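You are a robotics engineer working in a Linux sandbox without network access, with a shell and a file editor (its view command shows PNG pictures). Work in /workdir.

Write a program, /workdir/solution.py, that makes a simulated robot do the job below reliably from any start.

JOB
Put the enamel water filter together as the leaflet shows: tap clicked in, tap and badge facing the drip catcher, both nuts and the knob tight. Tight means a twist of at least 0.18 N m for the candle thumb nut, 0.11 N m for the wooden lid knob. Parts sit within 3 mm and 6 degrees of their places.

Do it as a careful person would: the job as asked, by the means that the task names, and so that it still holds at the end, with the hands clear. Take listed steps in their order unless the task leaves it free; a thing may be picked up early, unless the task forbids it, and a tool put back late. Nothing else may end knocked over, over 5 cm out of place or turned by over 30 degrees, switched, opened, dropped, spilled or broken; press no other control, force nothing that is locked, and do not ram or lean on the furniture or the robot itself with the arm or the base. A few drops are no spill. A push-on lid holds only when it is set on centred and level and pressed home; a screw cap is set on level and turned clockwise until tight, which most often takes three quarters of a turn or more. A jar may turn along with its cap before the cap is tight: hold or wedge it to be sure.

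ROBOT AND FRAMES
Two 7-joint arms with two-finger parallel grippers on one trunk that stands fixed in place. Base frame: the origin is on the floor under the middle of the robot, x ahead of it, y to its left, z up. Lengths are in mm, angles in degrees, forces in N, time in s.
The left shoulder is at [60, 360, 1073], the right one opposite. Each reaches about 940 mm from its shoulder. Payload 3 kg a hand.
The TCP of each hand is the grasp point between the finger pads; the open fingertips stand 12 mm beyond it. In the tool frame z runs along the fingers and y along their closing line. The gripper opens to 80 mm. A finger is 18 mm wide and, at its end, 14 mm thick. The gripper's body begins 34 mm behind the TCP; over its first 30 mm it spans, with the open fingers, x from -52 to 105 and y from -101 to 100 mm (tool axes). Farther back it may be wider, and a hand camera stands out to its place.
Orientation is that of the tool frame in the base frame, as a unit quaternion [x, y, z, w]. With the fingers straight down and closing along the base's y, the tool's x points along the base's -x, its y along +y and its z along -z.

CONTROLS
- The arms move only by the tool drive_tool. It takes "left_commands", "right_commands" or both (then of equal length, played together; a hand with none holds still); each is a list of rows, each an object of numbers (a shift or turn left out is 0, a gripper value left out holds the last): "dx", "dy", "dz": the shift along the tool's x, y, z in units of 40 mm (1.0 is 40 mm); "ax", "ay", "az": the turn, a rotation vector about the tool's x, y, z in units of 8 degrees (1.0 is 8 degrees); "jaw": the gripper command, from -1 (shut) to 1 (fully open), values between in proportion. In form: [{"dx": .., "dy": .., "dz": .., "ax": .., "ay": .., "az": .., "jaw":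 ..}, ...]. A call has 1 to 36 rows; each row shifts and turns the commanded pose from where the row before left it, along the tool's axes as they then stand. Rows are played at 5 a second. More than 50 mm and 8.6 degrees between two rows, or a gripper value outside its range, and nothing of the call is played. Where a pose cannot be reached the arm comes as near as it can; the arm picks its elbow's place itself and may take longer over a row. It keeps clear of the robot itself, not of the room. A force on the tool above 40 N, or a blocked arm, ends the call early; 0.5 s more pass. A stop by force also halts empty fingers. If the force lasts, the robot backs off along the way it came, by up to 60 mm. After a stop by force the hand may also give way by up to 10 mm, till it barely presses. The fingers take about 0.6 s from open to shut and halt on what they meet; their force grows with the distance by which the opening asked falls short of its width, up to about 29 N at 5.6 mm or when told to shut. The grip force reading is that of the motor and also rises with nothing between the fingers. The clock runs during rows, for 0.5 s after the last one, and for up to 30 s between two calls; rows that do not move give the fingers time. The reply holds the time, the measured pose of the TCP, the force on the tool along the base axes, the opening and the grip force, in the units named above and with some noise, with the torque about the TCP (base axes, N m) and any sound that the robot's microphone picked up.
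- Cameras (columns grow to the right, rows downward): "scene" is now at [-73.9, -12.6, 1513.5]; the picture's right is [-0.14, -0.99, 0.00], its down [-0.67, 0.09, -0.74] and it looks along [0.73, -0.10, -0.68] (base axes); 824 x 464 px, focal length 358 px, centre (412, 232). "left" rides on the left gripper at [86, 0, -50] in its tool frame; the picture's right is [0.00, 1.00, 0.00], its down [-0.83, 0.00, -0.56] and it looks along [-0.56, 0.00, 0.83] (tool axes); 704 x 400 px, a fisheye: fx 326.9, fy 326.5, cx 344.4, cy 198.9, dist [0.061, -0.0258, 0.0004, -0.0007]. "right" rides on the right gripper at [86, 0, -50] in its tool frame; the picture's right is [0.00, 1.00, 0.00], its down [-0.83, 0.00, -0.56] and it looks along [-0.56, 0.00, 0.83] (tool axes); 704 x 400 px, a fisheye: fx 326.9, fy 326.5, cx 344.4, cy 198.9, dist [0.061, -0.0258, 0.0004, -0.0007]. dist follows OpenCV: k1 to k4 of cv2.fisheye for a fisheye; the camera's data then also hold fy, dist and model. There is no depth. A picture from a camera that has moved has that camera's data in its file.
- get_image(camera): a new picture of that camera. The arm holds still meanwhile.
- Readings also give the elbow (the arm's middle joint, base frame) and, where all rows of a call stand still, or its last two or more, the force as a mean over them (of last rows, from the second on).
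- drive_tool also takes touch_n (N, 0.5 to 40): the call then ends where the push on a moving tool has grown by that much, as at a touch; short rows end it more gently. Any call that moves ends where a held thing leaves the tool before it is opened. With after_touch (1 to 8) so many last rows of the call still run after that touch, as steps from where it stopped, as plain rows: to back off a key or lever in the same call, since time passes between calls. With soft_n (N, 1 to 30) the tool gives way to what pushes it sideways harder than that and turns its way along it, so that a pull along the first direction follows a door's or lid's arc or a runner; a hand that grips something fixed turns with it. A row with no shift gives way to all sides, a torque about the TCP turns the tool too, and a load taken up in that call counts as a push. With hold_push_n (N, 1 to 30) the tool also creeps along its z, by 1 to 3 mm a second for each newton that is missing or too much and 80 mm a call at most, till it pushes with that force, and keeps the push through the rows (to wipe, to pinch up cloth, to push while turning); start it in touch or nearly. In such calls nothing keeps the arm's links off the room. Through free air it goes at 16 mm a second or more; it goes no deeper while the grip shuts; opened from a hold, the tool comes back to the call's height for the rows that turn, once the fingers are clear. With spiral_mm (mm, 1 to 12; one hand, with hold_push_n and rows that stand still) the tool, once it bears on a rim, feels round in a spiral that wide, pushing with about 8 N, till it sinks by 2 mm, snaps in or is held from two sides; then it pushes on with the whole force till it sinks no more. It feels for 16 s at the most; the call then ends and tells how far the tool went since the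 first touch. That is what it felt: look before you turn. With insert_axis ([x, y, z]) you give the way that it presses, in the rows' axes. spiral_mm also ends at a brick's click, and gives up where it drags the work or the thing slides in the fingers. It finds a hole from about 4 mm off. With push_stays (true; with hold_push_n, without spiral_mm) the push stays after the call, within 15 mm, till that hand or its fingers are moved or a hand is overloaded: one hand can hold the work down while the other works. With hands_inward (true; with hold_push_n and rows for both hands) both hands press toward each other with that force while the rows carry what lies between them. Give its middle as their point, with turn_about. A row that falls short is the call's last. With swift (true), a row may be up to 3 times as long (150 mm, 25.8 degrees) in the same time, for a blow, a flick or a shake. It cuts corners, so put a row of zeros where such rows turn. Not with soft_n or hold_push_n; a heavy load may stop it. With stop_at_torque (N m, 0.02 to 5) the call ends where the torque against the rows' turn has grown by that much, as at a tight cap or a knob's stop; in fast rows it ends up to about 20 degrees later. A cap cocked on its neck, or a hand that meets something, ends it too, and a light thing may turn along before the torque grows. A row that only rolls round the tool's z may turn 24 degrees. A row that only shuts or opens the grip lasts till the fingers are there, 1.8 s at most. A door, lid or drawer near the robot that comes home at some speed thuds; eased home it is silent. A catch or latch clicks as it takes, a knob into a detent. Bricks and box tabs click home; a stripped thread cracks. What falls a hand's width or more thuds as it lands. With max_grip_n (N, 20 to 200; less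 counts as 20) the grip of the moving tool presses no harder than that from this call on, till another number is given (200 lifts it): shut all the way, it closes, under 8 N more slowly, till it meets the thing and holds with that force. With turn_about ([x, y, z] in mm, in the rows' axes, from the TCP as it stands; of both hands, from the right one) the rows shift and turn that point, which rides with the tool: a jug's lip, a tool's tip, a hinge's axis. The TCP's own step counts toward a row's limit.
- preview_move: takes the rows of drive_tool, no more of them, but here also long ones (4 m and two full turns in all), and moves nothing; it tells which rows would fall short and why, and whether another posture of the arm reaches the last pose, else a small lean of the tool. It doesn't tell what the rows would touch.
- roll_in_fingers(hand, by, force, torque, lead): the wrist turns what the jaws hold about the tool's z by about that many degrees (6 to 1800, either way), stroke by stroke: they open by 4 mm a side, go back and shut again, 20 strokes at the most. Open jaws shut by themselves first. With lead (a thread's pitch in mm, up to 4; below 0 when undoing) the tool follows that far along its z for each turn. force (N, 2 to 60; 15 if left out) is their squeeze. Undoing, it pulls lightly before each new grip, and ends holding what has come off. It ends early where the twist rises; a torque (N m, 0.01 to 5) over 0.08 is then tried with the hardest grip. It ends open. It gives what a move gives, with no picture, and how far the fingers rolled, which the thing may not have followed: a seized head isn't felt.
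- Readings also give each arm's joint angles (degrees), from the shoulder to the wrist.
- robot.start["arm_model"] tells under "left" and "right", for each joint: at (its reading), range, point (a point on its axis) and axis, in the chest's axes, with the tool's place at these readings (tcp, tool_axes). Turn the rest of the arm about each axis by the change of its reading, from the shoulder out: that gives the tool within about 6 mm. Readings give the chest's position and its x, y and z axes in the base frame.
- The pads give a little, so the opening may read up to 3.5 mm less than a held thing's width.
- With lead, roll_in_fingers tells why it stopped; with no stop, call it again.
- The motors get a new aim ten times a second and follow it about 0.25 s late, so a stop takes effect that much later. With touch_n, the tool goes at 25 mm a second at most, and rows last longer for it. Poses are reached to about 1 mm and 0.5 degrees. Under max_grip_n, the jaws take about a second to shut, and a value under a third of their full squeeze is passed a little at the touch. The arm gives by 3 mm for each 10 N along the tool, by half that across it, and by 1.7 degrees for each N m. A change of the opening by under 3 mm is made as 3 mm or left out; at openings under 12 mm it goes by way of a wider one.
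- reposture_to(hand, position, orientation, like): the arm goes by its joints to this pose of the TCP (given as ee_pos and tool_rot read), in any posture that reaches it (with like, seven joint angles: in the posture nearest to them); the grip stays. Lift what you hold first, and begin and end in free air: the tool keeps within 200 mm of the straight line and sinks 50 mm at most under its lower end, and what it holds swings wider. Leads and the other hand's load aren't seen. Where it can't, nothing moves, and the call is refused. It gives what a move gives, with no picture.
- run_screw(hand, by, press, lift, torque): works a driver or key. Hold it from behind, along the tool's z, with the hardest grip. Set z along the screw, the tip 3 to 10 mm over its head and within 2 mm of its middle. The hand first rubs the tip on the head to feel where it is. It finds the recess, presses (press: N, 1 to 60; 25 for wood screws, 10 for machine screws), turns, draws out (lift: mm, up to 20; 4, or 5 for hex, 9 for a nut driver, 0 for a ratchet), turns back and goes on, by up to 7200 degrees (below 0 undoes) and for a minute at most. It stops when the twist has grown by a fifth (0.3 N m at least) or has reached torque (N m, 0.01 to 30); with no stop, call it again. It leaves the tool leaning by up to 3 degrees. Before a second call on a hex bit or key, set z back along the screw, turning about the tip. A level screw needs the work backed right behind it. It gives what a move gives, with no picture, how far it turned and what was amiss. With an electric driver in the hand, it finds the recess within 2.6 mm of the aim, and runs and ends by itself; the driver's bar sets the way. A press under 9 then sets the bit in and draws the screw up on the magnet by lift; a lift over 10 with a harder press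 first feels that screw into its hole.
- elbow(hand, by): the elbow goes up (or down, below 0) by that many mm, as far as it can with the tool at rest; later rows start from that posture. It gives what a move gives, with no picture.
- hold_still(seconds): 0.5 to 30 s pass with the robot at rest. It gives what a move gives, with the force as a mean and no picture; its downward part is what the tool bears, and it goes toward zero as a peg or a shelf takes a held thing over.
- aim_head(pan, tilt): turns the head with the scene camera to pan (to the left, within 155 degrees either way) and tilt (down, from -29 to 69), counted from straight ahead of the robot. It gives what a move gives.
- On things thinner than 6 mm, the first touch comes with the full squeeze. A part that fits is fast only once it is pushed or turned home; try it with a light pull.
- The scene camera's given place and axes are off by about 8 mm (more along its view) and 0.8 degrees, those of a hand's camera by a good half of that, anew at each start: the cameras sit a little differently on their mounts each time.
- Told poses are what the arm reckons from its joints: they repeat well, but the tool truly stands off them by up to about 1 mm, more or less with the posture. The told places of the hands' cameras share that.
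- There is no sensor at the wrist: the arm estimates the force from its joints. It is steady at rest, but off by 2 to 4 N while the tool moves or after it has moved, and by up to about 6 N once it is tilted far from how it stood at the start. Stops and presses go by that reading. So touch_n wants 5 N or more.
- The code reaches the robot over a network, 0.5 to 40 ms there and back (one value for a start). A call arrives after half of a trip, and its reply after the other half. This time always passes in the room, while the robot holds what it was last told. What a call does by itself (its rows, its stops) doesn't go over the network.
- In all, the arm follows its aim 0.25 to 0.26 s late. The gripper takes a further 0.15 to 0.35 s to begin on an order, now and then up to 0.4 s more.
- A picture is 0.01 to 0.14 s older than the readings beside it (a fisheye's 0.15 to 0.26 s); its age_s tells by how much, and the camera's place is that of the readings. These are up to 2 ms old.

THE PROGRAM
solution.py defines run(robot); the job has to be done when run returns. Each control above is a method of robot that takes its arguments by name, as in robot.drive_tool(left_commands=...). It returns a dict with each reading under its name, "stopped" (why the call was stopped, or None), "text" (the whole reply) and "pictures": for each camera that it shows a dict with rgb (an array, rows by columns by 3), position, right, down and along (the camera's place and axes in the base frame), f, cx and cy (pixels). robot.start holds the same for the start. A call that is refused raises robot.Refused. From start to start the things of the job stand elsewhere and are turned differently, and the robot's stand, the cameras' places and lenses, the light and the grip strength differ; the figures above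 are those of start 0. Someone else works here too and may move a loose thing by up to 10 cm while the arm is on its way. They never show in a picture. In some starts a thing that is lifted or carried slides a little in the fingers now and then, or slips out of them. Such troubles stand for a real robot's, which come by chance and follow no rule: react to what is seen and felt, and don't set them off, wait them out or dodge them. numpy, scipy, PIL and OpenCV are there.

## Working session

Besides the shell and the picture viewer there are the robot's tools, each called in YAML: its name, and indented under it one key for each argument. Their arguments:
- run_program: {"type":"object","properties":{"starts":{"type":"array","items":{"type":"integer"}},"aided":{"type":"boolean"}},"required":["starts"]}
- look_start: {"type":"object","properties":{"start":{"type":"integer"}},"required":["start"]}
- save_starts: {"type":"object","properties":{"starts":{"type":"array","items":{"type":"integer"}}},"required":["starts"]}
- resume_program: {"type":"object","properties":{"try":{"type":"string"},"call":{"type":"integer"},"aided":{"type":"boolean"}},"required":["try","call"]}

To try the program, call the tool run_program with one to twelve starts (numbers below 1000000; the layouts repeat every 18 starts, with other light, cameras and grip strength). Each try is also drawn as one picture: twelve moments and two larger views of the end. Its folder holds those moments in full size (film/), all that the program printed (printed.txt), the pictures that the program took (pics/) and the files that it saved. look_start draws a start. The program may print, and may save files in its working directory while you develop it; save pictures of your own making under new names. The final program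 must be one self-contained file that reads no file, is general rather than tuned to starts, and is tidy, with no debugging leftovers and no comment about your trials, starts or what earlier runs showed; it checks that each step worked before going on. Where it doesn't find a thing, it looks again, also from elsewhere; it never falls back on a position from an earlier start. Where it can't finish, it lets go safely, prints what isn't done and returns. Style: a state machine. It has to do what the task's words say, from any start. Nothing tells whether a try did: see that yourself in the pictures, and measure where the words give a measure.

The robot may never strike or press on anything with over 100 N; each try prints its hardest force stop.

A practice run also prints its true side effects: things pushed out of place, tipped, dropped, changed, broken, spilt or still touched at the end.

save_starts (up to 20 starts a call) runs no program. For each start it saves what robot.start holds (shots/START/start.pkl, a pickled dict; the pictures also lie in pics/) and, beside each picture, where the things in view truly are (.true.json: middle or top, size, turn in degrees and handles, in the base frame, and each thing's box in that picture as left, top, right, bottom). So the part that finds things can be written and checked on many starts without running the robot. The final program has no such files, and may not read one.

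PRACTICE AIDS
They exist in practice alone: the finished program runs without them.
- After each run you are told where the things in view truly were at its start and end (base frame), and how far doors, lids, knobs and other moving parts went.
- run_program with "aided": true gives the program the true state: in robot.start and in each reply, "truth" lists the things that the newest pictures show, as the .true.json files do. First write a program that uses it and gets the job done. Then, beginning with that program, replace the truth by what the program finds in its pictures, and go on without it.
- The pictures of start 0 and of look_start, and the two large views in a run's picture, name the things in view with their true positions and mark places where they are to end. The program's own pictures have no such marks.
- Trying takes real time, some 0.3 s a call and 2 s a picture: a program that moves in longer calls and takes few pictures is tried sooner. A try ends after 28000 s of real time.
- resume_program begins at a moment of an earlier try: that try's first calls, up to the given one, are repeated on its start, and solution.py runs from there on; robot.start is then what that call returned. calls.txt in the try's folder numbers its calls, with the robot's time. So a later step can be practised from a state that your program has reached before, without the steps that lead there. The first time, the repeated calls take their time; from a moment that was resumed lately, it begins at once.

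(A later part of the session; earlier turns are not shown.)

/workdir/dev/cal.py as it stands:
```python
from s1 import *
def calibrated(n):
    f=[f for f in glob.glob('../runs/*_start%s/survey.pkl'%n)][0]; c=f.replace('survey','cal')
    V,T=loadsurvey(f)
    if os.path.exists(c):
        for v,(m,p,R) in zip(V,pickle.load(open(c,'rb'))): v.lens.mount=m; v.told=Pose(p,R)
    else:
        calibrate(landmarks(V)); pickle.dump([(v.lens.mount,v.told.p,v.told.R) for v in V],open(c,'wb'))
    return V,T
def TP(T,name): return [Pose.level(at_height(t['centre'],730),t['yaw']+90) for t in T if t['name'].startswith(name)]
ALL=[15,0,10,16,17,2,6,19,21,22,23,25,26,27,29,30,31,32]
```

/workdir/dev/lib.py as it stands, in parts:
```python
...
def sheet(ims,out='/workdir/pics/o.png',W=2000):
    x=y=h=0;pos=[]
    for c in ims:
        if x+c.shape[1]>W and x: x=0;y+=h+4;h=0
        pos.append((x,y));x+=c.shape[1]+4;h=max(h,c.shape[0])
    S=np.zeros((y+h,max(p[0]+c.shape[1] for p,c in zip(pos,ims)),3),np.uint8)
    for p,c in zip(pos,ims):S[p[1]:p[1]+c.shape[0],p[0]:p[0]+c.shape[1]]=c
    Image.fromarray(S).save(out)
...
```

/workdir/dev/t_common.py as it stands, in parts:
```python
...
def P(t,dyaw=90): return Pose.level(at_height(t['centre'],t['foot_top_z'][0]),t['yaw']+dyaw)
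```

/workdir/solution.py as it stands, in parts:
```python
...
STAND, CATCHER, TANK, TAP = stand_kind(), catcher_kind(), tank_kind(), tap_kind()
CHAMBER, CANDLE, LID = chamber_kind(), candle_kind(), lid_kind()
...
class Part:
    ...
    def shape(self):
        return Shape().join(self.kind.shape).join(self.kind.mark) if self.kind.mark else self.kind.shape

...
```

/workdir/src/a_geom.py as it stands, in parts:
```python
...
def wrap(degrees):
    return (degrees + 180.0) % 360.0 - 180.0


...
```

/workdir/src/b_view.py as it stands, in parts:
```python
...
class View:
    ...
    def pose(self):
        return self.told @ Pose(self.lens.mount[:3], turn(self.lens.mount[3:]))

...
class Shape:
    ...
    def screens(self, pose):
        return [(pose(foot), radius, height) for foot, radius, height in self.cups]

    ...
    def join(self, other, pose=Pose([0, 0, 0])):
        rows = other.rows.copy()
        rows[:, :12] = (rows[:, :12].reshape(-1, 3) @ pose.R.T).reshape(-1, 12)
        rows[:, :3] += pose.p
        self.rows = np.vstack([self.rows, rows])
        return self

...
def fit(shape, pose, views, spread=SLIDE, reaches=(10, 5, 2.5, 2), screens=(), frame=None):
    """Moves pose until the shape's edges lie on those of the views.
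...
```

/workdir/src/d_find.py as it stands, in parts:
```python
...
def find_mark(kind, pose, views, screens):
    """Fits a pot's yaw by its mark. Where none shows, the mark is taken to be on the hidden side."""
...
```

```bash
cd /workdir/dev; cat > s3.py <<'EOF'
from cal import *
for n in ALL:
    V,T=calibrated(n); t0=time.time(); out=[]
    S=TP(T,'oak')[0]; P={TANK:TP(T,'enamel tank')[0],CHAMBER:TP(T,'enamel top')[0]}
    for k in P:
        other=[q for kk,q in P.items() if kk is not k][0]
        scr=STAND.shape.screens(S)+TANK.shape.screens(other)
        p=fit(k.shape,P[k],V,screens=scr).pose
        for kk in P:
            f=find_mark(kk,p,V,scr)
            out.append('%s as %s: %4.0f (%d/%d)%s'%(k.name[:3],kk.name[:3],f.merit,f.hits,f.expected,' yaw %4.0f err %4.1f'%(P[k].yaw,wrap(f.pose.yaw-P[k].yaw)) if k is kk else ''))
    print(n,'%.0fs'%(time.time()-t0),' | '.join(out))
EOF
OMP_NUM_THREADS=1 python3 s3.py
```

```text
15 3s tan as tan:    0 (20/40) yaw  176 err -23.4 | tan as top:  -89 (26/230) | top as tan:  -21 (50/142) | top as top:   74 (190/231) yaw   96 err -0.5
0 3s tan as tan:   64 (176/225) yaw  -49 err  0.3 | tan as top:  -88 (25/225) | top as tan:   -8 (19/54) | top as top:  142 (324/363) yaw    1 err  0.1
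10 3s tan as tan:    6 (196/379) yaw  -11 err  5.5 | tan as top:  -80 (38/235) | top as tan:  -33 (81/228) | top as top:   64 (166/205) yaw -148 err -0.0
16 3s tan as tan:   36 (127/183) yaw   87 err  0.3 | tan as top:  -85 (37/244) | top as tan:  -24 (54/155) | top as top:  128 (315/375) yaw   -5 err -0.8
17 3s tan as tan:   22 (122/200) yaw   99 err -0.1 | tan as top:  -86 (25/221) | top as tan:  -49 (58/214) | top as top:   94 (247/306) yaw -117 err -0.2
2 3s tan as tan:   70 (231/323) yaw    4 err -0.1 | tan as top:  -44 (36/159) | top as tan:   -4 (63/133) | top as top:   89 (233/288) yaw   58 err  0.2
6 3s tan as tan:   50 (236/372) yaw    7 err -0.8 | tan as top:  -86 (26/224) | top as tan:  -36 (44/160) | top as top:  123 (300/354) yaw  -62 err  0.2
19 3s tan as tan:   48 (155/214) yaw  -16 err -0.3 | tan as top:  -76 (28/208) | top as tan:   -2 (65/135) | top as top:  150 (364/429) yaw   -2 err -0.3
21 3s tan as tan:   79 (241/324) yaw   11 err -0.2 | tan as top:  -74 (31/210) | top as tan:  -36 (26/124) | top as top:   68 (186/235) yaw   89 err  0.6
22 3s tan as tan:   82 (271/379) yaw  -13 err -0.5 | tan as top:  -82 (35/234) | top as tan:  -14 (67/163) | top as top:  109 (259/300) yaw  -70 err  0.2
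23 3s tan as tan:   40 (147/214) yaw   -2 err -0.3 | tan as top:  -86 (26/224) | top as tan:  -29 (39/136) | top as top:   90 (243/306) yaw   69 err -0.3
25 3s tan as tan:   62 (224/323) yaw   -1 err  0.0 | tan as top:  -88 (36/247) | top as tan:  -33 (36/138) | top as top:  132 (321/378) yaw    3 err -0.2
26 3s tan as tan:   33 (140/214) yaw    2 err  0.1 | tan as top:  -88 (19/215) | top as tan:  -27 (42/138) | top as top:   74 (210/273) yaw  104 err  0.3
27 3s tan as tan:   38 (180/283) yaw    6 err -0.7 | tan as top:  -77 (25/204) | top as tan:  -31 (42/146) | top as top:  148 (342/389) yaw    1 err  0.3
29 3s tan as tan:   51 (213/324) yaw    9 err -0.6 | tan as top:  -78 (32/220) | top as tan:   -2 (1/6) | top as top:   90 (263/345) yaw  -38 err -0.2
30 3s tan as tan:   43 (186/286) yaw   19 err  0.2 | tan as top:  -63 (37/200) | top as tan:  -34 (35/138) | top as top:   50 (169/239) yaw  117 err -0.7
31 3s tan as tan:   56 (198/283) yaw    0 err -0.1 | tan as top:  -94 (25/239) | top as tan:  -22 (53/150) | top as top:  123 (305/364) yaw    1 err  0.2
32 3s tan as tan:   64 (246/363) yaw    2 err -0.8 | tan as top:  -80 (46/251) | top as tan:   -8 (66/149) | top as top:  126 (311/371) yaw   -3 err  0.2
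```

```bash
cd /workdir/dev; python3 - <<'EOF'
from lib import *
import glob
fs=['../runs/011_start3/pics/%s.png'%n for n in ('106_left','110_left','114_left','118_left','121_left','125_left')]
sheet([np.array(Image.open(f).convert('RGB'))[::-1,::-1] for f in fs],W=1420)
EOF
grep -n "T \|down" ../runs/008_start3/printed.txt | head -8 | cut -c1-150;  grep -n "T \|at " ../runs/009_start3/printed.txt | head -12 | cut -c1-150
```

```text
1:   T oak filter stand [749.0, -21.0, 767.0] -86.0 0 [730.0, 804.0]
2:   T oak filter stand [749.0, -21.0, 767.0] -86.0 0 [730.0, 804.0]
3:down left [635.8 -29.3 756.2] yaw 4.0 [0. 0.] open 52.1 F [-0.7  0.8  1.3] M [-0.05, 0.09, 0.01] str 617 stopped in row 8 (left hand): the force on 
9:   T oak filter stand [749.0, -21.0, 767.0] -86.0 0 [730.0, 804.0]
11:   T oak filter stand [710.0, -21.0, 767.0] -86.0 0 [730.0, 804.0]
13:   T oak filter stand [671.0, -44.0, 767.0] -88.0 0 [730.0, 804.0]
15:   T oak filter stand [671.0, -44.0, 767.0] -88.0 0 [730.0, 804.0]
16:   T drip catcher [644.0, 161.0, 741.0] -108.0 0 [730.0, 752.0]
1:   T drip catcher [644.0, 161.0, 741.0] -108.0 0 [730.0, 752.0]
2:   T drip catcher [685.0, 193.0, 741.0] -109.0 0 [730.0, 752.0]
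3:   T drip catcher [685.0, 193.0, 741.0] -109.0 0 [730.0, 752.0]
4:at left [695.2 220.8 755.1] yaw -108.8 [-0.2  0.3] open 70.3 F [-0.7  0.6 -0.7] M [0.01, -0.07, 0.05] str 574 
6:   T drip catcher [686.0, 193.0, 811.0] -108.0 0 [800.0, 822.0]
8:   T drip catcher [569.0, -48.0, 826.0] -87.0 8 [811.0, 841.0]
9:   T drip catcher [569.0, -48.0, 771.0] -87.0 8 [757.0, 786.0]
13:stops so far: 1, the hardest at 40 N
16:   T drip catcher [570.0, -48.0, 758.0] -87.0 8 [744.0, 773.0]
19:stops so far: 1, the hardest at 40 N
20:   T drip catcher [567.0, -48.0, 755.0] -88.0 0 [744.0, 766.0]
21:   T oak filter stand [671.0, -44.0, 767.0] -88.0 0 [730.0, 804.0]
```

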